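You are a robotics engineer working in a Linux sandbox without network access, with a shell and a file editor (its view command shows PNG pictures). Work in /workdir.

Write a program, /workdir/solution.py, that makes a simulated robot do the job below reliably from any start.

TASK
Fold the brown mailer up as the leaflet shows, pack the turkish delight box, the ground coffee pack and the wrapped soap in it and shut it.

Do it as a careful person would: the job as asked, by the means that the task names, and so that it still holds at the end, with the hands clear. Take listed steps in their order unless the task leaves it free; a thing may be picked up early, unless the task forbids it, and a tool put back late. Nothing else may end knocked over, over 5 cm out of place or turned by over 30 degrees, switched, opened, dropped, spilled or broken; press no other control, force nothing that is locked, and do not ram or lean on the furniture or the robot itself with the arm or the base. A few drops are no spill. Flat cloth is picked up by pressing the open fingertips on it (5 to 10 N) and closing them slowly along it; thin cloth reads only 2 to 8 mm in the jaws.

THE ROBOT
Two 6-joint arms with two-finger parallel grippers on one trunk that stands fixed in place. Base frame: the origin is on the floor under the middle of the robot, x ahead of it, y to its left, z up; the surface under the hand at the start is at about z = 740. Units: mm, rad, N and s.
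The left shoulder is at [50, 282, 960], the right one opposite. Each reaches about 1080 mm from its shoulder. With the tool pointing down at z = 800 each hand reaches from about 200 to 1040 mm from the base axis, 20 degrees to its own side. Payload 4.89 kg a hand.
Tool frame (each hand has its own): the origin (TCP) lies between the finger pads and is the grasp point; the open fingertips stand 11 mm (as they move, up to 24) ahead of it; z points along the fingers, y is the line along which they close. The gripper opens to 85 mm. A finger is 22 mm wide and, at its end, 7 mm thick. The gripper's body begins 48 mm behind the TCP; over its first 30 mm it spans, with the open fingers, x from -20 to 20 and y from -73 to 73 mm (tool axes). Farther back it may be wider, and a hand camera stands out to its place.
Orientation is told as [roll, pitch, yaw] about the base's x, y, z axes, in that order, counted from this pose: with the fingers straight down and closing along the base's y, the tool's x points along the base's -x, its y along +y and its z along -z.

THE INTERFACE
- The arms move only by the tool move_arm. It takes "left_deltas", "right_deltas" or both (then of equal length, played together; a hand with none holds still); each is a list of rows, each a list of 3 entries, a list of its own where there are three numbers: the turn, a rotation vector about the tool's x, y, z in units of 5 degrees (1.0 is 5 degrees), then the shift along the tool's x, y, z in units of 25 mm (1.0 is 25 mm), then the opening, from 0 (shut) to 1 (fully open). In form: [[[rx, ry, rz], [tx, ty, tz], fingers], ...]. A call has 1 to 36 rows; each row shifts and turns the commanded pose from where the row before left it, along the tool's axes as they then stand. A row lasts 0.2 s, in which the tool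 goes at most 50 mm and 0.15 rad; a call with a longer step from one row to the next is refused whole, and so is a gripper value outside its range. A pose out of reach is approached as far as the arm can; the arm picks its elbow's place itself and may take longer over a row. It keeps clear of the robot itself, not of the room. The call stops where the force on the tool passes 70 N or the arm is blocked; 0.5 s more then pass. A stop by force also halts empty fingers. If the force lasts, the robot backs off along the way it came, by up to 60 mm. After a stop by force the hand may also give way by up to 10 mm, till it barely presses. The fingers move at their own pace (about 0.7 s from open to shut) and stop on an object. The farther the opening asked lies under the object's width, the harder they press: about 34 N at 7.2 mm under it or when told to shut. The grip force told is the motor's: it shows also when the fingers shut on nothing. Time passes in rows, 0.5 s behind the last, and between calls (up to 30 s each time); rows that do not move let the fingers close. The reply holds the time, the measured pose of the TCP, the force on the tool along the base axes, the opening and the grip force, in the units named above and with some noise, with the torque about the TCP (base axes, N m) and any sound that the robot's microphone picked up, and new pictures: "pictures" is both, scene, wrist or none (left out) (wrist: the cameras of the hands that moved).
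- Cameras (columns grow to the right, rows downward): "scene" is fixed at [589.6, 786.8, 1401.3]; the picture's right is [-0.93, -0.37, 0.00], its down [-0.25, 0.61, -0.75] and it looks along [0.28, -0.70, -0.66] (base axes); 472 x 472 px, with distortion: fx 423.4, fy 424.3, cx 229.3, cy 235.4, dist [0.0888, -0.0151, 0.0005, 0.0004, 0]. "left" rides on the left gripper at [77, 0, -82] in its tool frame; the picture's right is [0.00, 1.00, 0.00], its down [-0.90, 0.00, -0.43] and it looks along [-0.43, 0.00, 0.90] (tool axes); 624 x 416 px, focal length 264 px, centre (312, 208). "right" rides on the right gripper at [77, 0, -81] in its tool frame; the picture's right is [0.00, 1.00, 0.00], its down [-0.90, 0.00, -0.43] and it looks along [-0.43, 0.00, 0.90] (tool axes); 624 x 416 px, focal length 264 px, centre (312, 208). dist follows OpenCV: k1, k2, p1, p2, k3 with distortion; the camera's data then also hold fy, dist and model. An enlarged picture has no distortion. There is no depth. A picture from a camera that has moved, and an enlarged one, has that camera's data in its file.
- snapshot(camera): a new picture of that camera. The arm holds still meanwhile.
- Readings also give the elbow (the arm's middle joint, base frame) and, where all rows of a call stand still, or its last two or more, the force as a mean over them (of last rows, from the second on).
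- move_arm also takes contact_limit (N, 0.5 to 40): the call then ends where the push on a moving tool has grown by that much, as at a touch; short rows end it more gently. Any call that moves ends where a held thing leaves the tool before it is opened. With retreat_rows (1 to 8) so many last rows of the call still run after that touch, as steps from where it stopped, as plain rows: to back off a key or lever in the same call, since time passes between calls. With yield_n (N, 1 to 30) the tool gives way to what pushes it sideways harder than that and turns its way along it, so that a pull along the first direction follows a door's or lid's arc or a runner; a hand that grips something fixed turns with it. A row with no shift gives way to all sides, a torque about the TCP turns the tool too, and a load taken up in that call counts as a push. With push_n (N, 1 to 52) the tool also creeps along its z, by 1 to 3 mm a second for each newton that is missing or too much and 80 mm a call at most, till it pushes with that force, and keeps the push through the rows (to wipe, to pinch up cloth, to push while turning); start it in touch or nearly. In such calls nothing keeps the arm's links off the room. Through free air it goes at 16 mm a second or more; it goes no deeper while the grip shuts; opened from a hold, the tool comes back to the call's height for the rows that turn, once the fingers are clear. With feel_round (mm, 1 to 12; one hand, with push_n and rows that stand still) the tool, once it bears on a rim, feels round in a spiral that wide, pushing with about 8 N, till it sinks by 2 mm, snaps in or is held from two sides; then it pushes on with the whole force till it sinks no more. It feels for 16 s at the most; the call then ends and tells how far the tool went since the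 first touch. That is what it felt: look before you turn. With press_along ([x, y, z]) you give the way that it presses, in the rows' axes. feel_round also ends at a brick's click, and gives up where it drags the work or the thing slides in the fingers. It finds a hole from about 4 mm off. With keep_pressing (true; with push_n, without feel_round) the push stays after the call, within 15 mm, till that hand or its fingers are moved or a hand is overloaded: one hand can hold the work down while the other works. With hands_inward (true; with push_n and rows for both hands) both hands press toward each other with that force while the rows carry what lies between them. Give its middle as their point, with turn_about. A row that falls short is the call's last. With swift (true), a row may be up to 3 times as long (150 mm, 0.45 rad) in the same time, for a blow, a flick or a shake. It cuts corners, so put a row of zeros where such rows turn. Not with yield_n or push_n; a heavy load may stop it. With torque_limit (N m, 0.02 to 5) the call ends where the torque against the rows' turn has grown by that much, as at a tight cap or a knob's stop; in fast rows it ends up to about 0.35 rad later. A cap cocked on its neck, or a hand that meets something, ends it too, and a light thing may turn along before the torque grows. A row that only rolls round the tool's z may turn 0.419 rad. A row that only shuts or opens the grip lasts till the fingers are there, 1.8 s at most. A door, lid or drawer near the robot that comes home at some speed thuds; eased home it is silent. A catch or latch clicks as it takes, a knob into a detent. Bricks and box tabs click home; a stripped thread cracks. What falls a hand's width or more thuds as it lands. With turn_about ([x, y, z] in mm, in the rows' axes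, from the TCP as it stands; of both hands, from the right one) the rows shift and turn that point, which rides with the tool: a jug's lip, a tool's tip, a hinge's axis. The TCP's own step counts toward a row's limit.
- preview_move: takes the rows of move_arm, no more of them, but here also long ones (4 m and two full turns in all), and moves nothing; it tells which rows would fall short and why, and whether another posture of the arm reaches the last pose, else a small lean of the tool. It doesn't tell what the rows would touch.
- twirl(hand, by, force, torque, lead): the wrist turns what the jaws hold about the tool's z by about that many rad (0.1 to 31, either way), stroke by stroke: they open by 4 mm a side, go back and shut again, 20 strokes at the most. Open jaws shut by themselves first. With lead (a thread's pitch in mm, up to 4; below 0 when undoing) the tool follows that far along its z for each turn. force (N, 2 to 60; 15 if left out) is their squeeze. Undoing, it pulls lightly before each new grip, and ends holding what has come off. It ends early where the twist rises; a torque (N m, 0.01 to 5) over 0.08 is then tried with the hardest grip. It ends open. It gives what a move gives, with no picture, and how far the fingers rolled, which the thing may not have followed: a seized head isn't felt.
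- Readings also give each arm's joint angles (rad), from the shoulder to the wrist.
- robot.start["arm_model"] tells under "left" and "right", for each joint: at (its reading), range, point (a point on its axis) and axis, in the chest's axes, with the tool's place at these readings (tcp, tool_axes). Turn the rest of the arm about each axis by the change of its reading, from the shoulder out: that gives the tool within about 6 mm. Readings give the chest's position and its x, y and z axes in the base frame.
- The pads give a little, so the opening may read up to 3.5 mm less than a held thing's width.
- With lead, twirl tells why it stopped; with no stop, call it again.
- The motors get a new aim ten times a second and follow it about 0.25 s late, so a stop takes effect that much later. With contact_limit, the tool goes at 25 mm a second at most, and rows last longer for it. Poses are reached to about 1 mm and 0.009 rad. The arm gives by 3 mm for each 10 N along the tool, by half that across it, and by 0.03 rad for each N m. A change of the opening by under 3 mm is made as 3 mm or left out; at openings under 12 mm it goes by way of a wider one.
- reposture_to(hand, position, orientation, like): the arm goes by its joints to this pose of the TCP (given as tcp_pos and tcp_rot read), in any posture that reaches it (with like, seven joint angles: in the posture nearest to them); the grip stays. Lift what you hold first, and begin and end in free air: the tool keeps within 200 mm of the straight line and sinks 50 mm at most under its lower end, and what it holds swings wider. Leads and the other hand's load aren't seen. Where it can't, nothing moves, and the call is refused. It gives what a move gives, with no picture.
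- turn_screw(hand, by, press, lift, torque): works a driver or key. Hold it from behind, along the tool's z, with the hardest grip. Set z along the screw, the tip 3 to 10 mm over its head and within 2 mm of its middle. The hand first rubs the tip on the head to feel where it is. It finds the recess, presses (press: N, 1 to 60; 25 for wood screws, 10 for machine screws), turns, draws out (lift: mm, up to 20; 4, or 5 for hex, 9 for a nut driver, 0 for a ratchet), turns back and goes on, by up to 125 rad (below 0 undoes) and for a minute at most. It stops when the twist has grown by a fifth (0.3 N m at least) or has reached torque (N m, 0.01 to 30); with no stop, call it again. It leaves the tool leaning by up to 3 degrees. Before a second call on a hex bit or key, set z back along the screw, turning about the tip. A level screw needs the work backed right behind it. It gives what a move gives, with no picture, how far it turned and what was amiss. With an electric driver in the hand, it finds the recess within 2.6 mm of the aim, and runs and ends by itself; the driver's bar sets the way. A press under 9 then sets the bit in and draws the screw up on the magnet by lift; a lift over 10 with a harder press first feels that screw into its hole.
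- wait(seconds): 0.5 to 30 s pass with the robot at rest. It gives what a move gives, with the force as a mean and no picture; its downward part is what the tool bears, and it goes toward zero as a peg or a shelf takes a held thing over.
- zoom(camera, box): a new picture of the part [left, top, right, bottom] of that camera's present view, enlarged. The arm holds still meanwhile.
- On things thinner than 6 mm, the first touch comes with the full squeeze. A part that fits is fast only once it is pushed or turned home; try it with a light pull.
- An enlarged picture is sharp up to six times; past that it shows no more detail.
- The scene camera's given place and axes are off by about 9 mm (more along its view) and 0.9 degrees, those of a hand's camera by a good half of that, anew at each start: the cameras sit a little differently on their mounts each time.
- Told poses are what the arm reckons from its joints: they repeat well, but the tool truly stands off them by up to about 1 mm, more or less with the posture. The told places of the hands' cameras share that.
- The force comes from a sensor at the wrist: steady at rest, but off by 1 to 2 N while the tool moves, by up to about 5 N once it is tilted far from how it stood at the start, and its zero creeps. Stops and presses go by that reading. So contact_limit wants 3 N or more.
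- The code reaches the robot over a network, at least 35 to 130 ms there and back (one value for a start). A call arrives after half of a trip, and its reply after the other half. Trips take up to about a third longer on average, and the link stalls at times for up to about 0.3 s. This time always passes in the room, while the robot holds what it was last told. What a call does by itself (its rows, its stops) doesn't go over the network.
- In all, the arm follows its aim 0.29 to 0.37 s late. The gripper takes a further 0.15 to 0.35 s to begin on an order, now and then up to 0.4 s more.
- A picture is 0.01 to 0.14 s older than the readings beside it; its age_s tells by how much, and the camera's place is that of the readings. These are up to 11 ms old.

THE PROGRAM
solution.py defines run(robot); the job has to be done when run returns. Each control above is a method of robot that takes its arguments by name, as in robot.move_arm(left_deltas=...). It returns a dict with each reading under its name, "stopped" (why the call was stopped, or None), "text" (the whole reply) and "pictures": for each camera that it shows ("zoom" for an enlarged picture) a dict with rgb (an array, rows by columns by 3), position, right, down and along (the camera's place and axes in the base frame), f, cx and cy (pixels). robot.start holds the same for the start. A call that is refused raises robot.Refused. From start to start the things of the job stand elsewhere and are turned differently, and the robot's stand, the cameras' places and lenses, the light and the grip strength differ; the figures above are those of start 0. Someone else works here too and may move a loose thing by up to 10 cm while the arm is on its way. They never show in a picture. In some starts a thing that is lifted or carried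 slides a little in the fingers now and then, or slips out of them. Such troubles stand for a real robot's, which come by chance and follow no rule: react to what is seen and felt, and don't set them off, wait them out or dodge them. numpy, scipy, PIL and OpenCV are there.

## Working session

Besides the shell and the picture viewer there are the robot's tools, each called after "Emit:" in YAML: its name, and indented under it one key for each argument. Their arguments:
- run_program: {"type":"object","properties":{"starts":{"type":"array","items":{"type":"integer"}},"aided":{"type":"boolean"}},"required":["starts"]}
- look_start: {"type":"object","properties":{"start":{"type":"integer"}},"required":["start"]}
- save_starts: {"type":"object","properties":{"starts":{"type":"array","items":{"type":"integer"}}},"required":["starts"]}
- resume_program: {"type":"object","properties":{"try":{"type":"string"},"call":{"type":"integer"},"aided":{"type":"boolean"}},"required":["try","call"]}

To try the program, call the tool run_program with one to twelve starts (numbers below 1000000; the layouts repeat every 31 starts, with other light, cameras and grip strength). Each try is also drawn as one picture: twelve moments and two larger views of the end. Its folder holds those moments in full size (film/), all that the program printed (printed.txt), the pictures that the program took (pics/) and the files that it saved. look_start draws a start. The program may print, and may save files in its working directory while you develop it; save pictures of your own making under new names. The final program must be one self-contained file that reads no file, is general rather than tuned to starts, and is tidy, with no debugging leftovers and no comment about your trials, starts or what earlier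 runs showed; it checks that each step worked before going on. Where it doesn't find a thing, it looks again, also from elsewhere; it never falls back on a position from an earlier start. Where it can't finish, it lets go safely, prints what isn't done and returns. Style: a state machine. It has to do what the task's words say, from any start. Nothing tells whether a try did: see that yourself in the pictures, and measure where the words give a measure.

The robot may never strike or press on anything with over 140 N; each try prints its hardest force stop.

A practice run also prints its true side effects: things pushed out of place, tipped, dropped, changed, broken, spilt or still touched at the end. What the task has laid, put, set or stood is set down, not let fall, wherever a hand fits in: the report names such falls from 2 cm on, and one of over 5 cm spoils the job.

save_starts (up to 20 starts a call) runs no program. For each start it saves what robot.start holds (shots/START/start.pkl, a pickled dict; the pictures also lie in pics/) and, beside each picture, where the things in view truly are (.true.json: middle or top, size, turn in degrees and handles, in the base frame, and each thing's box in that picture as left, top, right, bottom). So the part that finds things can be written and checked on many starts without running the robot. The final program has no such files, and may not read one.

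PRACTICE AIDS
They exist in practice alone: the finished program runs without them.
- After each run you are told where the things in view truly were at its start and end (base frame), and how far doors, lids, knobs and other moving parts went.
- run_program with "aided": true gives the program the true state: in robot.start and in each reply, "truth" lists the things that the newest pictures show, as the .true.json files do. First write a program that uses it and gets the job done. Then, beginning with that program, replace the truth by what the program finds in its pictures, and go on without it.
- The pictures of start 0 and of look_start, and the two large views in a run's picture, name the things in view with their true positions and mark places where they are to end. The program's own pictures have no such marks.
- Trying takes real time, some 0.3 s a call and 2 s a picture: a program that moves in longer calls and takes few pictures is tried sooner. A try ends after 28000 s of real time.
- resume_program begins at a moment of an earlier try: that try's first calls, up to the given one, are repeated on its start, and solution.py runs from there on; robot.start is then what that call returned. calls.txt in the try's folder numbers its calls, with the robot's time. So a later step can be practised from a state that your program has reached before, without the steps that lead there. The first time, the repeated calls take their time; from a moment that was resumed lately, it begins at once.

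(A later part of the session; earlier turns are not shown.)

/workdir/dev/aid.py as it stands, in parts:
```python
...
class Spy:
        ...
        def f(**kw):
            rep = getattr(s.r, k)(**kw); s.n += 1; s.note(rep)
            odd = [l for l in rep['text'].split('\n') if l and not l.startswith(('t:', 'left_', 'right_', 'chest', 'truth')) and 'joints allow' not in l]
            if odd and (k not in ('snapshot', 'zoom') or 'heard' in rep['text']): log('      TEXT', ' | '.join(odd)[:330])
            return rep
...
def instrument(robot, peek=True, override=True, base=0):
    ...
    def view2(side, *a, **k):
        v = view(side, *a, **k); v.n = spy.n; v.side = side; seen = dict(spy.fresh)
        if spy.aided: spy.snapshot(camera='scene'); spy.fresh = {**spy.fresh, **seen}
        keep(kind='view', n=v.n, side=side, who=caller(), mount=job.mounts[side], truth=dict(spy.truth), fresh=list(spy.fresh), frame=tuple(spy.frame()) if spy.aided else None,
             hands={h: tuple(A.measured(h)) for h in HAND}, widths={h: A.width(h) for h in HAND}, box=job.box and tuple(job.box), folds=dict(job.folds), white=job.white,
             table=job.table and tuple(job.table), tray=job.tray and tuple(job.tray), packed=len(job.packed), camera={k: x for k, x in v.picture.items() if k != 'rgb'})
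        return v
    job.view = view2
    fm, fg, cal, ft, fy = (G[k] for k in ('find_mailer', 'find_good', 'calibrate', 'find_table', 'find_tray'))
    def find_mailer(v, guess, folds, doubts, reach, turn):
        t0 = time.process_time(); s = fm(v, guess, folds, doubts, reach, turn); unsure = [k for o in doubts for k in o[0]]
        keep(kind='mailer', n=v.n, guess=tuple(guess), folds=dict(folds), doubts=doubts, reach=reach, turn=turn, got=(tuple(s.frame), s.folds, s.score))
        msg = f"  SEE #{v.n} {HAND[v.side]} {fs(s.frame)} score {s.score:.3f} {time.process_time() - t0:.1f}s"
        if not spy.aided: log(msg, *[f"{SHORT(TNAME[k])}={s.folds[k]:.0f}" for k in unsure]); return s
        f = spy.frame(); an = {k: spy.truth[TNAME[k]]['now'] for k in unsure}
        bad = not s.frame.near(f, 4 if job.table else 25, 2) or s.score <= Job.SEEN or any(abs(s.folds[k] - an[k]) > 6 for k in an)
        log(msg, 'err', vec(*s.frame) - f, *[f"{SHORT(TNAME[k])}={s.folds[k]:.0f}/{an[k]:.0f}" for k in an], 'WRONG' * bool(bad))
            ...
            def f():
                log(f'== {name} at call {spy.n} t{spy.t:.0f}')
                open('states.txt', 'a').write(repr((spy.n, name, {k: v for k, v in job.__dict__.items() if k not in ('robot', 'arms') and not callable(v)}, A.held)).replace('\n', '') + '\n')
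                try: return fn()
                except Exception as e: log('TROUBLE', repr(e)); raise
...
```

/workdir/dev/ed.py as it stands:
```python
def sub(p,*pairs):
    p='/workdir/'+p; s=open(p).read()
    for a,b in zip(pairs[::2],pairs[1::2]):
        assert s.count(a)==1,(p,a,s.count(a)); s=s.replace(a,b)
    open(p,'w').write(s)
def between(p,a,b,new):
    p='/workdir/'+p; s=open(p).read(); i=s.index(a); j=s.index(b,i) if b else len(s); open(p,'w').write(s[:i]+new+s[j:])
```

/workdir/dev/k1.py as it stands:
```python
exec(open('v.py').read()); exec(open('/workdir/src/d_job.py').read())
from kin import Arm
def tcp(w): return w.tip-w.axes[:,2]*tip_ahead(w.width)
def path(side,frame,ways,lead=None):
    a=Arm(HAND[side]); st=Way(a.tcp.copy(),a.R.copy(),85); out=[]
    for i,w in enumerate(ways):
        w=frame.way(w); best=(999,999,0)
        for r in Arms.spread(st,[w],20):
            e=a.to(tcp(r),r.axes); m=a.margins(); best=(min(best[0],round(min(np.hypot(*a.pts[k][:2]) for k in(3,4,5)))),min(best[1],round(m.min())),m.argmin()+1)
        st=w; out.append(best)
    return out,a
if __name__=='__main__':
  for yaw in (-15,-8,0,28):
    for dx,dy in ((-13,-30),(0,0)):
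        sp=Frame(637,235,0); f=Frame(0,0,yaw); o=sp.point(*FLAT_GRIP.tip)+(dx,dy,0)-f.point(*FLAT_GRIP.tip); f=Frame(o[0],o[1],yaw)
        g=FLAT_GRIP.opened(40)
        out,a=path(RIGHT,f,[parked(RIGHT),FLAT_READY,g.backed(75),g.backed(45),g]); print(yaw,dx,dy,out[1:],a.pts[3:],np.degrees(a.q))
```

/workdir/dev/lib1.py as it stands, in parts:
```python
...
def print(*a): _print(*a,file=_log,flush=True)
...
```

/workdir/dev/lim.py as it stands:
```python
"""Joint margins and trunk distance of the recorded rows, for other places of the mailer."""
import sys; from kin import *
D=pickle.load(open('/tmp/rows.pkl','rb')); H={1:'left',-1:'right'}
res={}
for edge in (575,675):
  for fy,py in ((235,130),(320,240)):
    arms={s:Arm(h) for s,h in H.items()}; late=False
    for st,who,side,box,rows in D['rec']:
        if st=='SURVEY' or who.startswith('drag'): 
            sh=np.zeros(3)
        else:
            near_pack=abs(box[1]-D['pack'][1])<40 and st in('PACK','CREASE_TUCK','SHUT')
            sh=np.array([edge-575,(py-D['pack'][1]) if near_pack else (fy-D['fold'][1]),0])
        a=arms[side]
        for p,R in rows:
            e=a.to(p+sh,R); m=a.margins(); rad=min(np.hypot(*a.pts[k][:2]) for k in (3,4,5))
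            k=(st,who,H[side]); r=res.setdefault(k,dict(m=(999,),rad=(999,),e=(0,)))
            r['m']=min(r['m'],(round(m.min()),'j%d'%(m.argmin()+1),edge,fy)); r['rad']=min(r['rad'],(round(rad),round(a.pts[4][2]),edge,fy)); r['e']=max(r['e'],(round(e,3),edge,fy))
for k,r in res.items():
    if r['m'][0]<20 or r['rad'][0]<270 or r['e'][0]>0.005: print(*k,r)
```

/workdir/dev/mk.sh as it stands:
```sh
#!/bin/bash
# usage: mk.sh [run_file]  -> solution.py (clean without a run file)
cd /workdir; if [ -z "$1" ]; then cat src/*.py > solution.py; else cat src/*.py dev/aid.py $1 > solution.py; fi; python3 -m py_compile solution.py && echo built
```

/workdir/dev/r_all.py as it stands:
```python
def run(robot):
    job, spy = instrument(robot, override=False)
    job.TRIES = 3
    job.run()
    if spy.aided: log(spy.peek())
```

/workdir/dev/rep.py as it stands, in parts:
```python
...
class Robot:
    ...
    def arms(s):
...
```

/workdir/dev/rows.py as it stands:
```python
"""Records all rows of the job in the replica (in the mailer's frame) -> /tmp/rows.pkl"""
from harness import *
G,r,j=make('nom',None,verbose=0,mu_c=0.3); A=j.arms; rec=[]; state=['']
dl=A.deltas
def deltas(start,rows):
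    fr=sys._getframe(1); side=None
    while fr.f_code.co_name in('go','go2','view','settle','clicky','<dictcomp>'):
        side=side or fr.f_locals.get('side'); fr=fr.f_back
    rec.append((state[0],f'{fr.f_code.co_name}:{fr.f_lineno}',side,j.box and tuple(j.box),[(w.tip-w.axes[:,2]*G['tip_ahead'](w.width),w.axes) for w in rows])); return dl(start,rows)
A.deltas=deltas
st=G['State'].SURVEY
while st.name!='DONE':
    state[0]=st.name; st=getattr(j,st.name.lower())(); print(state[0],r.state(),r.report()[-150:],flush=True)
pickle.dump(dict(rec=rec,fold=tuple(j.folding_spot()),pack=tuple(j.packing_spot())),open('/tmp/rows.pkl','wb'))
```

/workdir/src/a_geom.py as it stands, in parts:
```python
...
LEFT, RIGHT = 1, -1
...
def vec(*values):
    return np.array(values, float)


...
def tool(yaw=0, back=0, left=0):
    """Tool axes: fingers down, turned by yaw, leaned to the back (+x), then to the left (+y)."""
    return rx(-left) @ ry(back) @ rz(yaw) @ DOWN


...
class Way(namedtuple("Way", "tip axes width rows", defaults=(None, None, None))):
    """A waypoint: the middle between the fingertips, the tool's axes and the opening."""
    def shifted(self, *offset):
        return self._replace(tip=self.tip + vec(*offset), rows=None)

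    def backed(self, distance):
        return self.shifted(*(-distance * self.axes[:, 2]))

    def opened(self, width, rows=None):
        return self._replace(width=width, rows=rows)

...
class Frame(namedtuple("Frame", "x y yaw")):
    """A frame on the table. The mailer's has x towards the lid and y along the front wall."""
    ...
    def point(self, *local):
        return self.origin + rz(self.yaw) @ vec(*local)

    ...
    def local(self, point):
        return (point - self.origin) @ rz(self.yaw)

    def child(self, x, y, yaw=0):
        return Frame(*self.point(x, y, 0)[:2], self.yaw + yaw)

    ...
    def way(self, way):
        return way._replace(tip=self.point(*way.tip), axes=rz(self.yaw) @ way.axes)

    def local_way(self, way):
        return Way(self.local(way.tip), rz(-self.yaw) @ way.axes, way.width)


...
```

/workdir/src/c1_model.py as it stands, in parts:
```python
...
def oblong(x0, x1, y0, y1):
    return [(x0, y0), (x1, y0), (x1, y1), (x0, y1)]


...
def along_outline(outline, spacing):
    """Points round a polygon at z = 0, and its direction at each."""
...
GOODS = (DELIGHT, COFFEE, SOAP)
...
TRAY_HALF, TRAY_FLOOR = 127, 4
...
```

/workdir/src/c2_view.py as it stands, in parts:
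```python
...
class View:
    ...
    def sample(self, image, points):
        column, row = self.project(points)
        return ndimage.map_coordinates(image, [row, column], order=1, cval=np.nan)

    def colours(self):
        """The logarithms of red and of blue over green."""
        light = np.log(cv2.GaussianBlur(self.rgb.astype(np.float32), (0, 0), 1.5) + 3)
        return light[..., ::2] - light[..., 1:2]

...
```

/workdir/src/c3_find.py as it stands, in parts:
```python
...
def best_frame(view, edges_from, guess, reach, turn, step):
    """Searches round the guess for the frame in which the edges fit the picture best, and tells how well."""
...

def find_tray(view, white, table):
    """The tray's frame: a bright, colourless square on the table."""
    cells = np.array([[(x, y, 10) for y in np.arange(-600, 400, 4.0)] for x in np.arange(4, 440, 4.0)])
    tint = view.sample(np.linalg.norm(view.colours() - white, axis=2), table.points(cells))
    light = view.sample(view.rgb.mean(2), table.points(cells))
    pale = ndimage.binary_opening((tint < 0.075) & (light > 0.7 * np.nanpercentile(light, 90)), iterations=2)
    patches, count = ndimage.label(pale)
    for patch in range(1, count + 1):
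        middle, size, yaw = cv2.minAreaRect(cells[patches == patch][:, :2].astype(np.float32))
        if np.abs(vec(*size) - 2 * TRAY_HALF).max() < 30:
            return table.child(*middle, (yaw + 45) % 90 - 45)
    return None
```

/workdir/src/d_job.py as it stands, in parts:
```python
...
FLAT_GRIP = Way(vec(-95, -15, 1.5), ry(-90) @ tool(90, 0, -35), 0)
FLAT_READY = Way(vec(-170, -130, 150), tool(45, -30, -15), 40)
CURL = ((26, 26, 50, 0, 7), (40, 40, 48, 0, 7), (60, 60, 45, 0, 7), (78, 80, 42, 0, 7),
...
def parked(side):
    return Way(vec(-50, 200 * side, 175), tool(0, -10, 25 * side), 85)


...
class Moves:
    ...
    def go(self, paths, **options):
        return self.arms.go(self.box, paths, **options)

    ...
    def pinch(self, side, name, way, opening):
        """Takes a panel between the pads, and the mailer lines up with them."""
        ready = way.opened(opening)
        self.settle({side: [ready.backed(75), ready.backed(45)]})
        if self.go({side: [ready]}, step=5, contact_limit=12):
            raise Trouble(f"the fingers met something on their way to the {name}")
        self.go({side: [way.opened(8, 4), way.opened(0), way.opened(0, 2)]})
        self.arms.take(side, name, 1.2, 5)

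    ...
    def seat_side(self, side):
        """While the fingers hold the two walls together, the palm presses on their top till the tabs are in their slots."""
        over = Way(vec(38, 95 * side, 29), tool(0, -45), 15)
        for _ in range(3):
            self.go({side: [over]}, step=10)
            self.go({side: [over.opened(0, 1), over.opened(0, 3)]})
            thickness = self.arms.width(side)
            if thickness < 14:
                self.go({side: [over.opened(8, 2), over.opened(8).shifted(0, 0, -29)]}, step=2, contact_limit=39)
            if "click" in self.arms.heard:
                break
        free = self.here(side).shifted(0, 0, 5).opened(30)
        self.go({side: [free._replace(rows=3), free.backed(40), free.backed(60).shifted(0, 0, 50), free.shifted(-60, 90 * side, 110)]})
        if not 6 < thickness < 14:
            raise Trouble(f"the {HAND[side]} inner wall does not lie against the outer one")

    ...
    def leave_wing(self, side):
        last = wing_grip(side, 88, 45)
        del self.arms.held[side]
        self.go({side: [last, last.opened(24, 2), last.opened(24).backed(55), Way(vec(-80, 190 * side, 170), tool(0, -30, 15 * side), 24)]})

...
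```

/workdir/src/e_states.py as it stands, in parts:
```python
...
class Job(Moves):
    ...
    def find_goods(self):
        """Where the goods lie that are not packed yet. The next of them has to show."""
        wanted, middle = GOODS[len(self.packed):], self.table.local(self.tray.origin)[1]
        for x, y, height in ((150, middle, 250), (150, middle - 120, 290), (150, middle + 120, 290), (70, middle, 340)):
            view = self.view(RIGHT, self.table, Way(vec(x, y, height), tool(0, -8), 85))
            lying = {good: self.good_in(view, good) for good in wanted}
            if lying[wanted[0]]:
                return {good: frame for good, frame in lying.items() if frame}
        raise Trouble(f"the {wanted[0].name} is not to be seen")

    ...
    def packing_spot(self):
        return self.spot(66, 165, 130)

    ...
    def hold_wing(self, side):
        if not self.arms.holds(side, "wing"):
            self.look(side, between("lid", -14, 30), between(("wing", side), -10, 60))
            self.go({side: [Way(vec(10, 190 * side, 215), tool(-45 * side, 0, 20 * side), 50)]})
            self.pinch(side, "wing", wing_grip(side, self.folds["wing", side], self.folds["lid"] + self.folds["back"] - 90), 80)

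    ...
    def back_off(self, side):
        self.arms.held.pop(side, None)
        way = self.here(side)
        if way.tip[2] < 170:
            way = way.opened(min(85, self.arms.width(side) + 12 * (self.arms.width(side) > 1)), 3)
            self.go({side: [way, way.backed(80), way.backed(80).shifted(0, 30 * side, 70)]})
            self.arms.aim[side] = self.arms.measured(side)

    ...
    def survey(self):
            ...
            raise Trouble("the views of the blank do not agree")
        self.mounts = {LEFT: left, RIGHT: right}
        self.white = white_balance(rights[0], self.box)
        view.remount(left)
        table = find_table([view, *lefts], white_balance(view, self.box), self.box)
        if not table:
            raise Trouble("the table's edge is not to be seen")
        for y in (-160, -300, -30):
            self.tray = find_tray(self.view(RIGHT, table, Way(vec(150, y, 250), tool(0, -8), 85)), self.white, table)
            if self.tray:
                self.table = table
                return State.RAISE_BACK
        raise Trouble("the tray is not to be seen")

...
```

```bash
cd /workdir && python3 - <<'P'
import sys; sys.path.insert(0,'dev')
from ed import *
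sub('src/d_job.py','FLAT_READY = Way(vec(-170, -130, 150), tool(45, -30, -15), 40)','FLAT_READY = FLAT_GRIP.shifted(10, -60, 110).opened(40)',
 'ready.backed(75), ready.backed(45)','ready.backed(65), ready.backed(45)',
 'last.opened(24).backed(55)','last.opened(24).backed(42)',
 '''            if thickness < 14:
                self.go({side: [over.opened(8, 2), over.opened(8).shifted(0, 0, -29)]}, step=2, contact_limit=39)
            if "click" in self.arms.heard:
''','''            if 6 < thickness < 14:
                self.go({side: [over.opened(8, 2), over.opened(8).shifted(0, 0, -29)]}, step=2, contact_limit=39)
            if thickness < 6 or "click" in self.arms.heard:
''')
s=open('src/c3_find.py').read(); i=s.index('def find_tray')
open('src/c3_find.py','w').write(s[:i]+'''def find_tray(view, white, guess):
    """The tray's frame: a square rim with wood outside it and none inside."""
    points, directions = along_outline(oblong(-TRAY_HALF, TRAY_HALF, -TRAY_HALF, TRAY_HALF), 6)
    points[:, 2] = 10
    score, frame = best_frame(view, lambda eye: (points, directions), guess, 150, 45, 8)
    wood = np.clip((view.colours() - white) @ (1, -1), -0.1, 0.5)
    inside, outside = (view.sample(wood, frame.points(points * scale)) for scale in (0.88, 1.12))
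    return frame._replace(yaw=(frame.yaw + 45) % 90 - 45) if score * np.mean(outside - inside > 0.05) > 0.05 else None
''')
sub('src/e_states.py','''Way(vec(150, y, 250), tool(0, -8), 85)), self.white, table)''','''Way(vec(120, y, 260), tool(0, -8), 85)), self.white, table.child(195, y))''',
'''        wanted, middle = GOODS[len(self.packed):], self.table.local(self.tray.origin)[1]
        for x, y, height in ((150, middle, 250), (150, middle - 120, 290), (150, middle + 120, 290), (70, middle, 340)):
            view = self.view(RIGHT, self.table, Way(vec(x, y, height), tool(0, -8), 85))
''','''        wanted = GOODS[len(self.packed):]
        for spot in ((-50, 0, 250), (-50, -120, 290), (-50, 120, 290), (-125, 0, 340)):
            view = self.view(RIGHT, self.tray._replace(yaw=0), Way(vec(*spot), tool(0, -8), 85))
''',
'return self.spot(66, 165, 130)','return self.spot(max(66, 690 - self.table.x), 165, 150)',
'''between("lid", -14, 30), between(("wing", side), -10, 60))''','''between("lid", -14, 34), between(("wing", side), -10, 90 if self.failures else 50))''',
'''[way, way.backed(80), way.backed(80).shifted(0, 30 * side, 70)]''','''[way, way.backed(70), way.backed(70).shifted(60 * way.axes[0, 2], 30 * side, 85)]''')
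P
cd dev && cat > k3.py <<'P'
from k1 import *
for yaw in (-15,-8,0,28):
    for dx,dy,edge in ((-13,-30,575),(0,0,575)):
        sp=Frame(edge+62,235,0); f=Frame(0,0,yaw); o=sp.point(*FLAT_GRIP.tip)+(dx,dy,0)-f.point(*FLAT_GRIP.tip); f=Frame(o[0],o[1],yaw)
        g=FLAT_GRIP.opened(40); p=f.local_way(sp.way(parked(RIGHT).shifted(-60,-90,30))); b=g.opened(15)
        out,a=path(RIGHT,f,[p,FLAT_READY,g.backed(65),g.backed(45),g,b.backed(70),b.backed(70).shifted(60*g.axes[0,2],-30,85),parked(RIGHT)]); print('  ',yaw,edge,*[f'{a}/{b}j{c}' for a,b,c in out[1:]])
P
python3 k3.py; sed -i 's/for fy,py in ((235,130),(320,240))/for fy,py in ((235,150),(320,240))/; s/sh=np.array(\[edge-575,(py-D/sh=np.array([max(0,edge-624) if near_pack else edge-575,(py-D/' lim.py; OMP_NUM_THREADS=1 python3 rows.py | cut -c1-200; python3 lim.py
```

```text
   -15 575 252/18j4 232/15j4 252/17j4 267/19j4 226/15j4 229/14j4 234/19j3
   -15 575 263/22j4 255/20j4 276/22j4 291/24j4 249/20j4 252/19j4 252/24j3
   -8 575 262/15j4 238/11j4 258/13j4 272/15j4 232/10j4 238/10j4 250/15j3
   -8 575 272/20j4 258/16j4 278/18j4 292/20j4 251/15j4 257/15j4 266/20j3
   0 575 278/13j4 259/7j4 276/10j4 288/12j4 253/6j4 261/6j4 276/13j3
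   0 575 284/18j4 273/12j4 291/14j4 305/16j4 268/11j4 275/11j4 288/17j3
   28 575 335/17j4 393/4j4 397/7j4 401/10j4 391/4j4 401/5j4 397/16j2
   28 575 337/21j4 399/9j4 405/12j4 410/14j4 397/8j4 407/9j4 404/20j2
SURVEY (751.0,225.0,-0.0) th36.0 tilt0  
RAISE_BACK (637.1,234.8,0.0) th-0.1 tilt0 BW=35 
STAND_BACK (636.5,236.0,-0.0) th0.6 tilt0 BW=103 LID=4 LBE=-41 RBE=-41 
STAND_FRONT (641.2,235.9,-0.0) th1.9 tilt0 FW=102 BW=102 LID=3 LFE=-41 LBE=-40 RFE=-41 RBE=-40 
FOLD_EARS (637.1,234.8,-0.0) th-0.1 tilt0 FW=90 BW=92 LID=3 LFE=88 LBE=88 RFE=-40 RBE=-39 
FOLD_EARS (637.2,235.0,-0.0) th0.0 tilt0 FW=90 BW=92 LID=3 LFE=86 LBE=87 RFE=88 RBE=88 
ROLL_SIDES (637.0,236.9,0.6) th-0.1 tilt0 FW=90 BW=91 LID=3 LFE=85 LBE=86 LOW=2 RFE=90 RBE=90 ROW=90 RWT=92 RIW=88 RLW=9 
ROLL_SIDES (637.1,236.7,-0.0) th-0.1 tilt0 FW=90 BW=89 LID=3 LFE=90 LBE=90 LOW=90 LWT=92 LIW=87 LLW=6 RFE=90 RBE=90 ROW=90 RWT=89 RIW=90 RLW=9 
PACK (689.9,149.6,-0.0) th0.0 tilt0 FW=91 BW=90 LID=3 LFE=90 LBE=90 LOW=90 LWT=91 LIW=89 LLW=6 RFE=90 RBE=90 ROW=90 RWT=89 RIW=91 RLW=9 
PACK (689.8,149.2,-0.0) th0.0 tilt0 FW=92 BW=90 LID=3 LFE=90 LBE=90 LOW=90 LWT=90 LIW=89 LLW=6 RFE=90 RBE=90 ROW=90 RWT=89 RIW=91 RLW=9 
PACK (689.8,149.2,-0.0) th0.0 tilt0 FW=92 BW=90 LID=3 LFE=90 LBE=90 LOW=90 LWT=90 LIW=90 LLW=6 RFE=90 RBE=90 ROW=90 RWT=88 RIW=91 RLW=9 
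CREASE_TUCK (678.9,141.2,-0.0) th6.3 tilt0 FW=92 BW=88 TF=64 LFE=90 LBE=90 LOW=90 LWT=89 LIW=90 LLW=6 RFE=90 RBE=90 ROW=90 RWT=88 RIW=91 RLW=14 
SHUT (677.6,141.6,-0.0) th6.7 tilt0 FW=86 BW=92 LID=90 TF=89 LFE=90 LBE=90 LOW=90 LWT=89 LIW=91 LLW=88 RFE=90 RBE=90 ROW=90 RWT=88 RIW=92 RLW=88 
RAISE_BACK hold_blank:136 right {'m': (19, 'j4', 575, 235), 'rad': (280, 888, 575, 235), 'e': (np.float64(0.0), 675, 320)}
RAISE_BACK pinch:84 right {'m': (14, 'j4', 575, 235), 'rad': (268, 642, 575, 235), 'e': (np.float64(0.001), 675, 320)}
RAISE_BACK pinch:85 right {'m': (17, 'j4', 575, 235), 'rad': (291, 642, 575, 235), 'e': (np.float64(0.0), 675, 320)}
RAISE_BACK swing:116 right {'m': (13, 'j3', 675, 320), 'rad': (325, 688, 575, 235), 'e': (np.float64(0.001), 675, 320)}
STAND_FRONT push_front_wall:159 right {'m': (39, 'j2', 675, 320), 'rad': (257, 807, 575, 235), 'e': (np.float64(0.0), 675, 320)}
ROLL_SIDES lock_side:209 right {'m': (16, 'j3', 675, 320), 'rad': (493, 972, 575, 235), 'e': (np.float64(0.002), 675, 320)}
PACK lay:240 right {'m': (9, 'j3', 675, 320), 'rad': (521, 1048, 575, 320), 'e': (np.float64(0.001), 675, 320)}
PACK lay:241 right {'m': (9, 'j3', 675, 320), 'rad': (542, 1043, 575, 235), 'e': (np.float64(0.0), 675, 320)}
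PACK release:250 right {'m': (16, 'j3', 675, 320), 'rad': (523, 1066, 575, 235), 'e': (np.float64(0.002), 675, 320)}
CREASE_TUCK push_tuck:233 left {'m': (5, 'j3', 675, 235), 'rad': (679, 1194, 575, 235), 'e': (np.float64(0.002), 675, 235)}
SHUT enter_wings:240 left {'m': (14, 'j4', 575, 320), 'rad': (421, 803, 575, 235), 'e': (np.float64(0.002), 675, 320)}
SHUT leave_wing:245 left {'m': (6, 'j4', 575, 320), 'rad': (393, 813, 575, 235), 'e': (np.float64(0.002), 575, 235)}
```

```bash
cd /workdir && sed -i "s/fm, fg, cal, ft, fy = /fm, fg, cal, ft, fy = /" dev/aid.py && dev/mk.sh dev/r_all.py
```

```text
built
```

Emit:
run_program:
  starts: [18,19,21,24,25,26,27,28,29,30]
  aided: true

```text
start 18: the program ran to its end; ended at 525 s after 410 calls; force stops 0; side effects: none; picture: runs/026_start18/film.png
truly, at the start (base frame, mm): brown mailer middle [749.0, 243.0, 741.0], turned -114.0 degrees; turkish delight box middle [710.0, -120.0, 755.0], turned -90.0 degrees; brown mailer inside top [753.0, 242.0, 743.0], turned -114.0 degrees; ground coffee pack middle [775.0, -215.0, 754.0], turned -90.0 degrees; wrapped soap middle [835.0, -115.0, 754.0], turned -90.0 degrees; brown mailer front wall middle [664.0, 281.0, 741.0], turned to 0.0 degrees (shut 90.0, open 0.0); brown mailer left front ear middle [715.0, 392.0, 741.0], turned to -0.0 degrees (shut 90.0, open 0.0); brown mailer left outer wall middle [802.0, 362.0, 741.0], turned to 0.0 degrees (shut 90.0, open 0.0); brown mailer right front ear middle [615.0, 169.0, 741.0], turned to -0.0 degrees (shut 90.0, open 0.0); brown mailer left wall top middle [816.0, 394.0, 741.0], turned to 0.0 degrees (shut 90.0, open 0.0); brown mailer left inner wall middle [830.0, 425.0, 741.0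], turned to 0.0 degrees (shut 90.0, open 0.0); brown mailer right outer wall middle [696.0, 125.0, 741.0], turned to 0.0 degrees (shut 90.0, open 0.0); brown mailer back wall middle [834.0, 205.0, 741.0], turned to -0.0 degrees (shut 90.0, open 0.0); brown mailer left back ear middle [883.0, 318.0, 741.0], turned to 0.0 degrees (shut 90.0, open 0.0); brown mailer right wall top middle [682.0, 93.0, 741.0], turned to 0.0 degrees (shut 90.0, open 0.0); brown mailer right inner wall middle [668.0, 61.0, 741.0], turned to 0.0 degrees (shut 90.0, open 0.0)
truly, at the end (base frame, mm): brown mailer right wall top middle [687.0, 56.0, 805.0], turned to 89.0 degrees (shut 90.0, open 0.0); brown mailer left wall top middle [688.0, 246.0, 805.0], turned to 88.4 degrees (shut 90.0, open 0.0); brown mailer right outer wall middle [687.0, 52.0, 773.0], turned to 89.6 degrees (shut 90.0, open 0.0); brown mailer left outer wall middle [688.0, 249.0, 773.0], turned to 89.6 degrees (shut 90.0, open 0.0); brown mailer right lid wing middle [687.0, 63.0, 779.0], turned to 89.0 degrees (shut 90.0, open 0.0); brown mailer left lid wing middle [688.0, 238.0, 779.0], turned to 89.0 degrees (shut 90.0, open 0.0); brown mailer right inner wall middle [687.0, 59.0, 774.0], turned to 90.4 degrees (shut 90.0, open 0.0); brown mailer left inner wall middle [688.0, 242.0, 774.0], turned to 91.0 degrees (shut 90.0, open 0.0); brown mailer lid middle [688.0, 151.0, 803.0], turned to 90.4 degrees (shut 90.0, open 0.0); cream goods tray middle [770.0, -165.0, 747.0], turned -90.0 degrees; brown mailer tuck flap middle [628.0, 151.0, 773.0], turned to 89.2 degrees (shut 90.0, open 0.0); brown mailer front wall middle [625.0, 151.0, 773.0], turned to 89.2 degrees (shut 90.0, open 0.0); brown mailer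 back wall middle [748.0, 150.0, 773.0], turned to 91.2 degrees (shut 90.0, open 0.0)
truly, parts that move: brown mailer front wall turns from 90 (shut) to 0 (open) degrees: 0 at the start, -1.5 to 162.2 on the way, 89.2 at the end; brown mailer left front ear turns from 90 (shut) to 0 (open) degrees: -0 at the start, -76.1 to 161.4 on the way, 89.5 at the end; brown mailer left outer wall turns from 90 (shut) to 0 (open) degrees: 0 at the start, 0 to 90.2 on the way, 89.6 at the end; brown mailer right front ear turns from 90 (shut) to 0 (open) degrees: -0 at the start, -76.1 to 164.8 on the way, 89.5 at the end; brown mailer left wall top turns from 90 (shut) to 0 (open) degrees: 0 at the start, -0.8 to 98.7 on the way, 88.4 at the end; brown mailer left inner wall turns from 90 (shut) to 0 (open) degrees: 0 at the start, 0 to 109.2 on the way, 91 at the end; brown mailer right outer wall turns from 90 (shut) to 0 (open) degrees: 0 at the start, 0 to 90.4 on the way, 89.6 at the end; brown mailer back wall turns from 90 (shut) to 0 (open) degrees: -0 at the start, -0.2 to 162 on the way, 91.2 at the end
The mailer is folded, packed and shut.

start 19: the program ran to its end; ended at 624 s after 487 calls; force stops 0; side effects: none; picture: runs/026_start19/film.png
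truly, at the start (base frame, mm): brown mailer middle [734.0, 331.0, 741.0], turned -60.0 degrees; turkish delight box middle [661.0, -53.0, 755.0], turned -93.0 degrees; brown mailer inside top [737.0, 333.0, 743.0], turned -60.0 degrees; ground coffee pack middle [720.0, -151.0, 754.0], turned -93.0 degrees; wrapped soap middle [786.0, -55.0, 754.0], turned -93.0 degrees; cream goods tray middle [718.0, -101.0, 747.0], turned -93.0 degrees; brown mailer left front ear middle [593.0, 391.0, 741.0], turned to -0.0 degrees (shut 90.0, open 0.0); brown mailer left outer wall middle [669.0, 444.0, 741.0], turned to 0.0 degrees (shut 90.0, open 0.0); brown mailer front wall middle [654.0, 285.0, 741.0], turned to 0.0 degrees (shut 90.0, open 0.0); brown mailer left wall top middle [651.0, 474.0, 741.0], turned to 0.0 degrees (shut 90.0, open 0.0); brown mailer left inner wall middle [634.0, 504.0, 741.0], turned to 0.0 degrees (shut 90.0, open 0.0); brown mailer left back ear middle [752.0, 483.0, 741.0], turned to 0.0 degrees (shut 90.0, open 0.0); brown mailer back wall middle [815.0, 378.0, 741.0], turned to -0.0 degrees (shut 90.0, open 0.0); brown mailer right front ear middle [716.0, 179.0, 741.0], turned to -0.0 degrees (shut 90.0, open 0.0); brown mailer right outer wall middle [799.0, 219.0, 741.0], turned to 0.0 degrees (shut 90.0, open 0.0); brown mailer left lid wing middle [839.0, 519.0, 741.0], turned to 0.0 degrees (shut 90.0, open 0.0)
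truly, at the end (base frame, mm): brown mailer middle [693.0, 205.0, 741.0], turned -91.0 degrees; brown mailer right wall top middle [691.0, 110.0, 805.0], turned to 88.2 degrees (shut 90.0, open 0.0); brown mailer left wall top middle [694.0, 300.0, 805.0], turned to 88.4 degrees (shut 90.0, open 0.0); brown mailer right outer wall middle [691.0, 106.0, 773.0], turned to 89.6 degrees (shut 90.0, open 0.0); brown mailer left outer wall middle [694.0, 303.0, 773.0], turned to 89.6 degrees (shut 90.0, open 0.0); brown mailer right lid wing middle [691.0, 117.0, 779.0], turned to 89.0 degrees (shut 90.0, open 0.0); brown mailer left lid wing middle [694.0, 292.0, 779.0], turned to 89.0 degrees (shut 90.0, open 0.0); brown mailer right inner wall middle [691.0, 113.0, 774.0], turned to 91.2 degrees (shut 90.0, open 0.0); brown mailer left inner wall middle [694.0, 296.0, 774.0], turned to 90.9 degrees (shut 90.0, open 0.0); cream goods tray middle [668.0, -104.0, 747.0], turned -89.0 degrees; brown mailer lid middle [693.0, 205.0, 802.0], turned to 91.0 degrees (shut 90.0, open 0.0); brown mailer front wall middle [631.0, 206.0, 773.0], turned to 89.2 degrees (shut 90.0, open 0.0); brown mailer tuck flap middle [634.0, 206.0, 772.0], turned to 88.6 degrees (shut 90.0, open 0.0); brown mailer back wall middle [753.0, 204.0, 773.0], turned to 91.2 degrees (shut 90.0, open 0.0)
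truly, parts that move: brown mailer left front ear turns from 90 (shut) to 0 (open) degrees: -0 at the start, -75.2 to 163.1 on the way, 89.5 at the end; brown mailer left outer wall turns from 90 (shut) to 0 (open) degrees: 0 at the start, -0.9 to 90 on the way, 89.6 at the end; brown mailer front wall turns from 90 (shut) to 0 (open) degrees: 0 at the start, -0.3 to 161.9 on the way, 89.2 at the end; brown mailer left wall top turns from 90 (shut) to 0 (open) degrees: 0 at the start, -0.7 to 99 on the way, 88.4 at the end; brown mailer left inner wall turns from 90 (shut) to 0 (open) degrees: 0 at the start, 0 to 110.4 on the way, 90.9 at the end; brown mailer left back ear turns from 90 (shut) to 0 (open) degrees: 0 at the start, -77 to 156.4 on the way, 89.5 at the end; brown mailer back wall turns from 90 (shut) to 0 (open) degrees: -0 at the start, -0 to 162.2 on the way, 91.2 at the end; brown mailer right front ear turns from 90 (shut) to 0 (open) degrees: -0 at the start, -75.2 to 164.2 on the way, 89.5 at the end
Trouble in rolling the side walls over the ears: the right inner wall does not lie against the outer one
Trouble in packing the goods: the wrapped soap is no longer where it was
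The mailer is folded, packed and shut.

start 21: the program ran to its end; ended at 534 s after 417 calls; force stops 0; side effects: none; picture: runs/026_start21/film.png
truly, at the start (base frame, mm): brown mailer middle [744.0, 212.0, 741.0], turned -109.0 degrees; turkish delight box middle [710.0, -170.0, 755.0], turned -90.0 degrees; brown mailer inside top [748.0, 211.0, 743.0], turned -109.0 degrees; ground coffee pack middle [775.0, -265.0, 754.0], turned -90.0 degrees; wrapped soap middle [835.0, -165.0, 754.0], turned -90.0 degrees; brown mailer front wall middle [657.0, 243.0, 741.0], turned to 0.0 degrees (shut 90.0, open 0.0); brown mailer right front ear middle [617.0, 127.0, 741.0], turned to -0.0 degrees (shut 90.0, open 0.0); brown mailer left front ear middle [698.0, 358.0, 741.0], turned to -0.0 degrees (shut 90.0, open 0.0); brown mailer right outer wall middle [702.0, 90.0, 741.0], turned to 0.0 degrees (shut 90.0, open 0.0); brown mailer right wall top middle [690.0, 57.0, 741.0], turned to 0.0 degrees (shut 90.0, open 0.0); brown mailer left outer wall middle [787.0, 335.0, 741.0], turned to 0.0 degrees (shut 90.0, open 0.0); brown mailer right inner wall middle [679.0, 24.0, 741.0], turned to 0.0 degrees (shut 90.0, open 0.0); brown mailer back wall middle [832.0, 182.0, 741.0], turned to -0.0 degrees (shut 90.0, open 0.0); brown mailer left wall top middle [799.0, 368.0, 741.0], turned to 0.0 degrees (shut 90.0, open 0.0); brown mailer right back ear middle [791.0, 67.0, 741.0], turned to 0.0 degrees (shut 90.0, open 0.0); brown mailer left inner wall middle [810.0, 400.0, 741.0], turned to 0.0 degrees (shut 90.0, open 0.0)
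truly, at the end (base frame, mm): brown mailer right wall top middle [694.0, 56.0, 805.0], turned to 85.1 degrees (shut 90.0, open 0.0); brown mailer left wall top middle [690.0, 247.0, 805.0], turned to 86.8 degrees (shut 90.0, open 0.0); brown mailer right outer wall middle [694.0, 53.0, 773.0], turned to 89.6 degrees (shut 90.0, open 0.0); brown mailer left outer wall middle [690.0, 250.0, 773.0], turned to 89.6 degrees (shut 90.0, open 0.0); brown mailer right lid wing middle [693.0, 64.0, 779.0], turned to 89.0 degrees (shut 90.0, open 0.0); brown mailer left lid wing middle [690.0, 239.0, 779.0], turned to 89.0 degrees (shut 90.0, open 0.0); brown mailer right inner wall middle [693.0, 60.0, 774.0], turned to 94.2 degrees (shut 90.0, open 0.0); brown mailer left inner wall middle [690.0, 243.0, 774.0], turned to 92.5 degrees (shut 90.0, open 0.0); brown mailer lid middle [692.0, 151.0, 803.0], turned to 90.5 degrees (shut 90.0, open 0.0); brown mailer tuck flap middle [633.0, 150.0, 773.0], turned to 89.2 degrees (shut 90.0, open 0.0); brown mailer front wall middle [630.0, 150.0, 773.0], turned to 89.2 degrees (shut 90.0, open 0.0); cream goods tray middle [770.0, -215.0, 747.0], turned -90.0 degrees; brown mailer back wall middle [753.0, 152.0, 773.0], turned to 91.2 degrees (shut 90.0, open 0.0)
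truly, parts that move: brown mailer front wall turns from 90 (shut) to 0 (open) degrees: 0 at the start, 0 to 162.1 on the way, 89.2 at the end; brown mailer right front ear turns from 90 (shut) to 0 (open) degrees: -0 at the start, -75.9 to 163 on the way, 89.5 at the end; brown mailer left front ear turns from 90 (shut) to 0 (open) degrees: -0 at the start, -75.9 to 164.3 on the way, 89.5 at the end; brown mailer right outer wall turns from 90 (shut) to 0 (open) degrees: 0 at the start, 0 to 90.4 on the way, 89.6 at the end; brown mailer right wall top turns from 90 (shut) to 0 (open) degrees: 0 at the start, 0 to 99.4 on the way, 85.1 at the end; brown mailer left outer wall turns from 90 (shut) to 0 (open) degrees: 0 at the start, -0.2 to 90.4 on the way, 89.6 at the end; brown mailer right inner wall turns from 90 (shut) to 0 (open) degrees: 0 at the start, 0 to 110.7 on the way, 94.2 at the end; brown mailer back wall turns from 90 (shut) to 0 (open) degrees: -0 at the start, -0 to 162.1 on the way, 91.2 at the end
The mailer is folded, packed and shut.

start 24: the program ran to its end; ended at 512 s after 406 calls; force stops 0; side effects: none; picture: runs/026_start24/film.png
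truly, at the start (base frame, mm): brown mailer middle [781.0, 277.0, 741.0], turned -71.0 degrees; turkish delight box middle [710.0, -170.0, 755.0], turned -90.0 degrees; brown mailer inside top [785.0, 279.0, 743.0], turned -71.0 degrees; ground coffee pack middle [775.0, -265.0, 754.0], turned -90.0 degrees; wrapped soap middle [835.0, -165.0, 754.0], turned -90.0 degrees; brown mailer left front ear middle [654.0, 363.0, 741.0], turned to -0.0 degrees (shut 90.0, open 0.0); brown mailer left outer wall middle [738.0, 400.0, 741.0], turned to 0.0 degrees (shut 90.0, open 0.0); brown mailer left wall top middle [727.0, 433.0, 741.0], turned to 0.0 degrees (shut 90.0, open 0.0); brown mailer left inner wall middle [716.0, 466.0, 741.0], turned to 0.0 degrees (shut 90.0, open 0.0); brown mailer left back ear middle [827.0, 423.0, 741.0], turned to 0.0 degrees (shut 90.0, open 0.0); brown mailer front wall middle [693.0, 247.0, 741.0], turned to 0.0 degrees (shut 90.0, open 0.0); brown mailer back wall middle [869.0, 308.0, 741.0], turned to -0.0 degrees (shut 90.0, open 0.0); brown mailer left lid wing middle [920.0, 443.0, 741.0], turned to 0.0 degrees (shut 90.0, open 0.0); cream goods tray middle [770.0, -215.0, 747.0], turned -90.0 degrees; brown mailer right front ear middle [734.0, 132.0, 741.0], turned to -0.0 degrees (shut 90.0, open 0.0); brown mailer right outer wall middle [823.0, 155.0, 741.0], turned to 0.0 degrees (shut 90.0, open 0.0)
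truly, at the end (base frame, mm): brown mailer right wall top middle [688.0, 57.0, 804.0], turned to 92.4 degrees (shut 90.0, open 0.0); brown mailer left wall top middle [694.0, 247.0, 804.0], turned to 92.8 degrees (shut 90.0, open 0.0); brown mailer right outer wall middle [688.0, 54.0, 773.0], turned to 89.6 degrees (shut 90.0, open 0.0); brown mailer left outer wall middle [694.0, 250.0, 773.0], turned to 89.6 degrees (shut 90.0, open 0.0); brown mailer right lid wing middle [688.0, 65.0, 779.0], turned to 89.0 degrees (shut 90.0, open 0.0); brown mailer left lid wing middle [694.0, 239.0, 779.0], turned to 89.0 degrees (shut 90.0, open 0.0); brown mailer right inner wall middle [688.0, 61.0, 773.0], turned to 86.9 degrees (shut 90.0, open 0.0); brown mailer left inner wall middle [694.0, 243.0, 773.0], turned to 86.6 degrees (shut 90.0, open 0.0); brown mailer lid middle [691.0, 152.0, 803.0], turned to 90.6 degrees (shut 90.0, open 0.0); brown mailer tuck flap middle [632.0, 154.0, 773.0], turned to 89.1 degrees (shut 90.0, open 0.0); brown mailer front wall middle [629.0, 154.0, 773.0], turned to 89.2 degrees (shut 90.0, open 0.0); brown mailer back wall middle [752.0, 150.0, 773.0], turned to 91.2 degrees (shut 90.0, open 0.0); cream goods tray middle [770.0, -215.0, 747.0], turned -90.0 degrees
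truly, parts that move: brown mailer left front ear turns from 90 (shut) to 0 (open) degrees: -0 at the start, -75.2 to 161 on the way, 89.5 at the end; brown mailer left outer wall turns from 90 (shut) to 0 (open) degrees: 0 at the start, 0 to 90.4 on the way, 89.6 at the end; brown mailer left wall top turns from 90 (shut) to 0 (open) degrees: 0 at the start, -0.8 to 99.2 on the way, 92.8 at the end; brown mailer left inner wall turns from 90 (shut) to 0 (open) degrees: 0 at the start, 0 to 110.3 on the way, 86.6 at the end; brown mailer left back ear turns from 90 (shut) to 0 (open) degrees: 0 at the start, -77 to 159.8 on the way, 89.5 at the end; brown mailer front wall turns from 90 (shut) to 0 (open) degrees: 0 at the start, -0.5 to 162 on the way, 89.2 at the end; brown mailer back wall turns from 90 (shut) to 0 (open) degrees: -0 at the start, -0 to 162.2 on the way, 91.2 at the end; brown mailer left lid wing turns from 90 (shut) to 0 (open) degrees: 0 at the start, -5.5 to 96.3 on the way, 89 at the end
The mailer is folded, packed and shut.

start 25: the program ran to its end; ended at 491 s after 409 calls; force stops 0; side effects: none; picture: runs/026_start25/film.png
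truly, at the start (base frame, mm): brown mailer middle [804.0, 272.0, 741.0], turned -72.0 degrees; turkish delight box middle [760.0, -170.0, 755.0], turned -90.0 degrees; brown mailer inside top [807.0, 274.0, 743.0], turned -72.0 degrees; ground coffee pack middle [825.0, -265.0, 754.0], turned -90.0 degrees; wrapped soap middle [885.0, -165.0, 754.0], turned -90.0 degrees; brown mailer front wall middle [715.0, 243.0, 741.0], turned to 0.0 degrees (shut 90.0, open 0.0); brown mailer left front ear middle [678.0, 360.0, 741.0], turned to -0.0 degrees (shut 90.0, open 0.0); brown mailer right front ear middle [755.0, 127.0, 741.0], turned to -0.0 degrees (shut 90.0, open 0.0); brown mailer left outer wall middle [763.0, 396.0, 741.0], turned to 0.0 degrees (shut 90.0, open 0.0); brown mailer left wall top middle [752.0, 429.0, 741.0], turned to 0.0 degrees (shut 90.0, open 0.0); brown mailer right outer wall middle [844.0, 149.0, 741.0], turned to 0.0 degrees (shut 90.0, open 0.0); brown mailer left inner wall middle [742.0, 462.0, 741.0], turned to 0.0 degrees (shut 90.0, open 0.0); brown mailer back wall middle [892.0, 301.0, 741.0], turned to -0.0 degrees (shut 90.0, open 0.0); brown mailer right wall top middle [855.0, 116.0, 741.0], turned to 0.0 degrees (shut 90.0, open 0.0); brown mailer left back ear middle [853.0, 417.0, 741.0], turned to 0.0 degrees (shut 90.0, open 0.0); brown mailer right inner wall middle [866.0, 83.0, 741.0], turned to 0.0 degrees (shut 90.0, open 0.0)
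truly, at the end (base frame, mm): brown mailer middle [698.0, 150.0, 741.0], turned -90.0 degrees; brown mailer right wall top middle [698.0, 55.0, 805.0], turned to 90.2 degrees (shut 90.0, open 0.0); brown mailer left wall top middle [699.0, 246.0, 804.0], turned to 92.8 degrees (shut 90.0, open 0.0); brown mailer right outer wall middle [697.0, 52.0, 773.0], turned to 89.6 degrees (shut 90.0, open 0.0); brown mailer left outer wall middle [699.0, 249.0, 773.0], turned to 89.6 degrees (shut 90.0, open 0.0); brown mailer right lid wing middle [698.0, 63.0, 779.0], turned to 89.0 degrees (shut 90.0, open 0.0); brown mailer left lid wing middle [699.0, 238.0, 779.0], turned to 89.0 degrees (shut 90.0, open 0.0); brown mailer right inner wall middle [698.0, 59.0, 773.0], turned to 89.1 degrees (shut 90.0, open 0.0); brown mailer left inner wall middle [699.0, 242.0, 773.0], turned to 86.6 degrees (shut 90.0, open 0.0); brown mailer lid middle [699.0, 150.0, 802.0], turned to 90.7 degrees (shut 90.0, open 0.0); brown mailer front wall middle [636.0, 151.0, 773.0], turned to 89.2 degrees (shut 90.0, open 0.0); brown mailer tuck flap middle [639.0, 151.0, 772.0], turned to 88.9 degrees (shut 90.0, open 0.0); brown mailer back wall middle [759.0, 150.0, 773.0], turned to 91.2 degrees (shut 90.0, open 0.0); cream goods tray middle [820.0, -215.0, 747.0], turned -90.0 degrees
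truly, parts that move: brown mailer front wall turns from 90 (shut) to 0 (open) degrees: 0 at the start, -0.7 to 161.9 on the way, 89.2 at the end; brown mailer left front ear turns from 90 (shut) to 0 (open) degrees: -0 at the start, -74.7 to 164.5 on the way, 89.5 at the end; brown mailer right front ear turns from 90 (shut) to 0 (open) degrees: -0 at the start, -74.7 to 164.8 on the way, 89.5 at the end; brown mailer left outer wall turns from 90 (shut) to 0 (open) degrees: 0 at the start, -0.1 to 90.4 on the way, 89.6 at the end; brown mailer left wall top turns from 90 (shut) to 0 (open) degrees: 0 at the start, -0.8 to 99.4 on the way, 92.8 at the end; brown mailer right outer wall turns from 90 (shut) to 0 (open) degrees: 0 at the start, 0 to 90.4 on the way, 89.6 at the end; brown mailer left inner wall turns from 90 (shut) to 0 (open) degrees: 0 at the start, 0 to 109.4 on the way, 86.6 at the end; brown mailer back wall turns from 90 (shut) to 0 (open) degrees: -0 at the start, -0 to 162 on the way, 91.2 at the end
The mailer is folded, packed and shut.

start 26: the program ran to its end; ended at 526 s after 408 calls; force stops 0; side effects: none; picture: runs/026_start26/film.png
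truly, at the start (base frame, mm): brown mailer middle [792.0, 246.0, 741.0], turned -66.0 degrees; turkish delight box middle [710.0, -170.0, 755.0], turned -90.0 degrees; brown mailer inside top [796.0, 248.0, 743.0], turned -66.0 degrees; ground coffee pack middle [775.0, -265.0, 754.0], turned -90.0 degrees; wrapped soap middle [835.0, -165.0, 754.0], turned -90.0 degrees; cream goods tray middle [770.0, -215.0, 747.0], turned -90.0 degrees; brown mailer left front ear middle [659.0, 322.0, 741.0], turned to -0.0 degrees (shut 90.0, open 0.0); brown mailer front wall middle [707.0, 209.0, 741.0], turned to 0.0 degrees (shut 90.0, open 0.0); brown mailer right front ear middle [757.0, 98.0, 741.0], turned to -0.0 degrees (shut 90.0, open 0.0); brown mailer left outer wall middle [740.0, 366.0, 741.0], turned to 0.0 degrees (shut 90.0, open 0.0); brown mailer left wall top middle [726.0, 397.0, 741.0], turned to 0.0 degrees (shut 90.0, open 0.0); brown mailer left inner wall middle [713.0, 429.0, 741.0], turned to 0.0 degrees (shut 90.0, open 0.0); brown mailer right outer wall middle [844.0, 127.0, 741.0], turned to 0.0 degrees (shut 90.0, open 0.0)
truly, at the end (base frame, mm): brown mailer left wall top middle [690.0, 246.0, 804.0], turned to 90.8 degrees (shut 90.0, open 0.0); brown mailer right wall top middle [689.0, 56.0, 804.0], turned to 92.6 degrees (shut 90.0, open 0.0); brown mailer left outer wall middle [690.0, 249.0, 773.0], turned to 89.6 degrees (shut 90.0, open 0.0); brown mailer right outer wall middle [689.0, 52.0, 773.0], turned to 89.6 degrees (shut 90.0, open 0.0); brown mailer left lid wing middle [690.0, 238.0, 780.0], turned to 89.0 degrees (shut 90.0, open 0.0); brown mailer right lid wing middle [689.0, 64.0, 780.0], turned to 89.0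 degrees (shut 90.0, open 0.0); brown mailer left inner wall middle [690.0, 242.0, 773.0], turned to 88.6 degrees (shut 90.0, open 0.0); brown mailer right inner wall middle [689.0, 60.0, 773.0], turned to 86.8 degrees (shut 90.0, open 0.0); brown mailer lid middle [690.0, 151.0, 803.0], turned to 90.0 degrees (shut 90.0, open 0.0); brown mailer tuck flap middle [631.0, 151.0, 774.0], turned to 89.6 degrees (shut 90.0, open 0.0); brown mailer front wall middle [628.0, 151.0, 773.0], turned to 89.2 degrees (shut 90.0, open 0.0); cream goods tray middle [770.0, -215.0, 747.0], turned -90.0 degrees; brown mailer back wall middle [751.0, 151.0, 773.0], turned to 91.2 degrees (shut 90.0, open 0.0)
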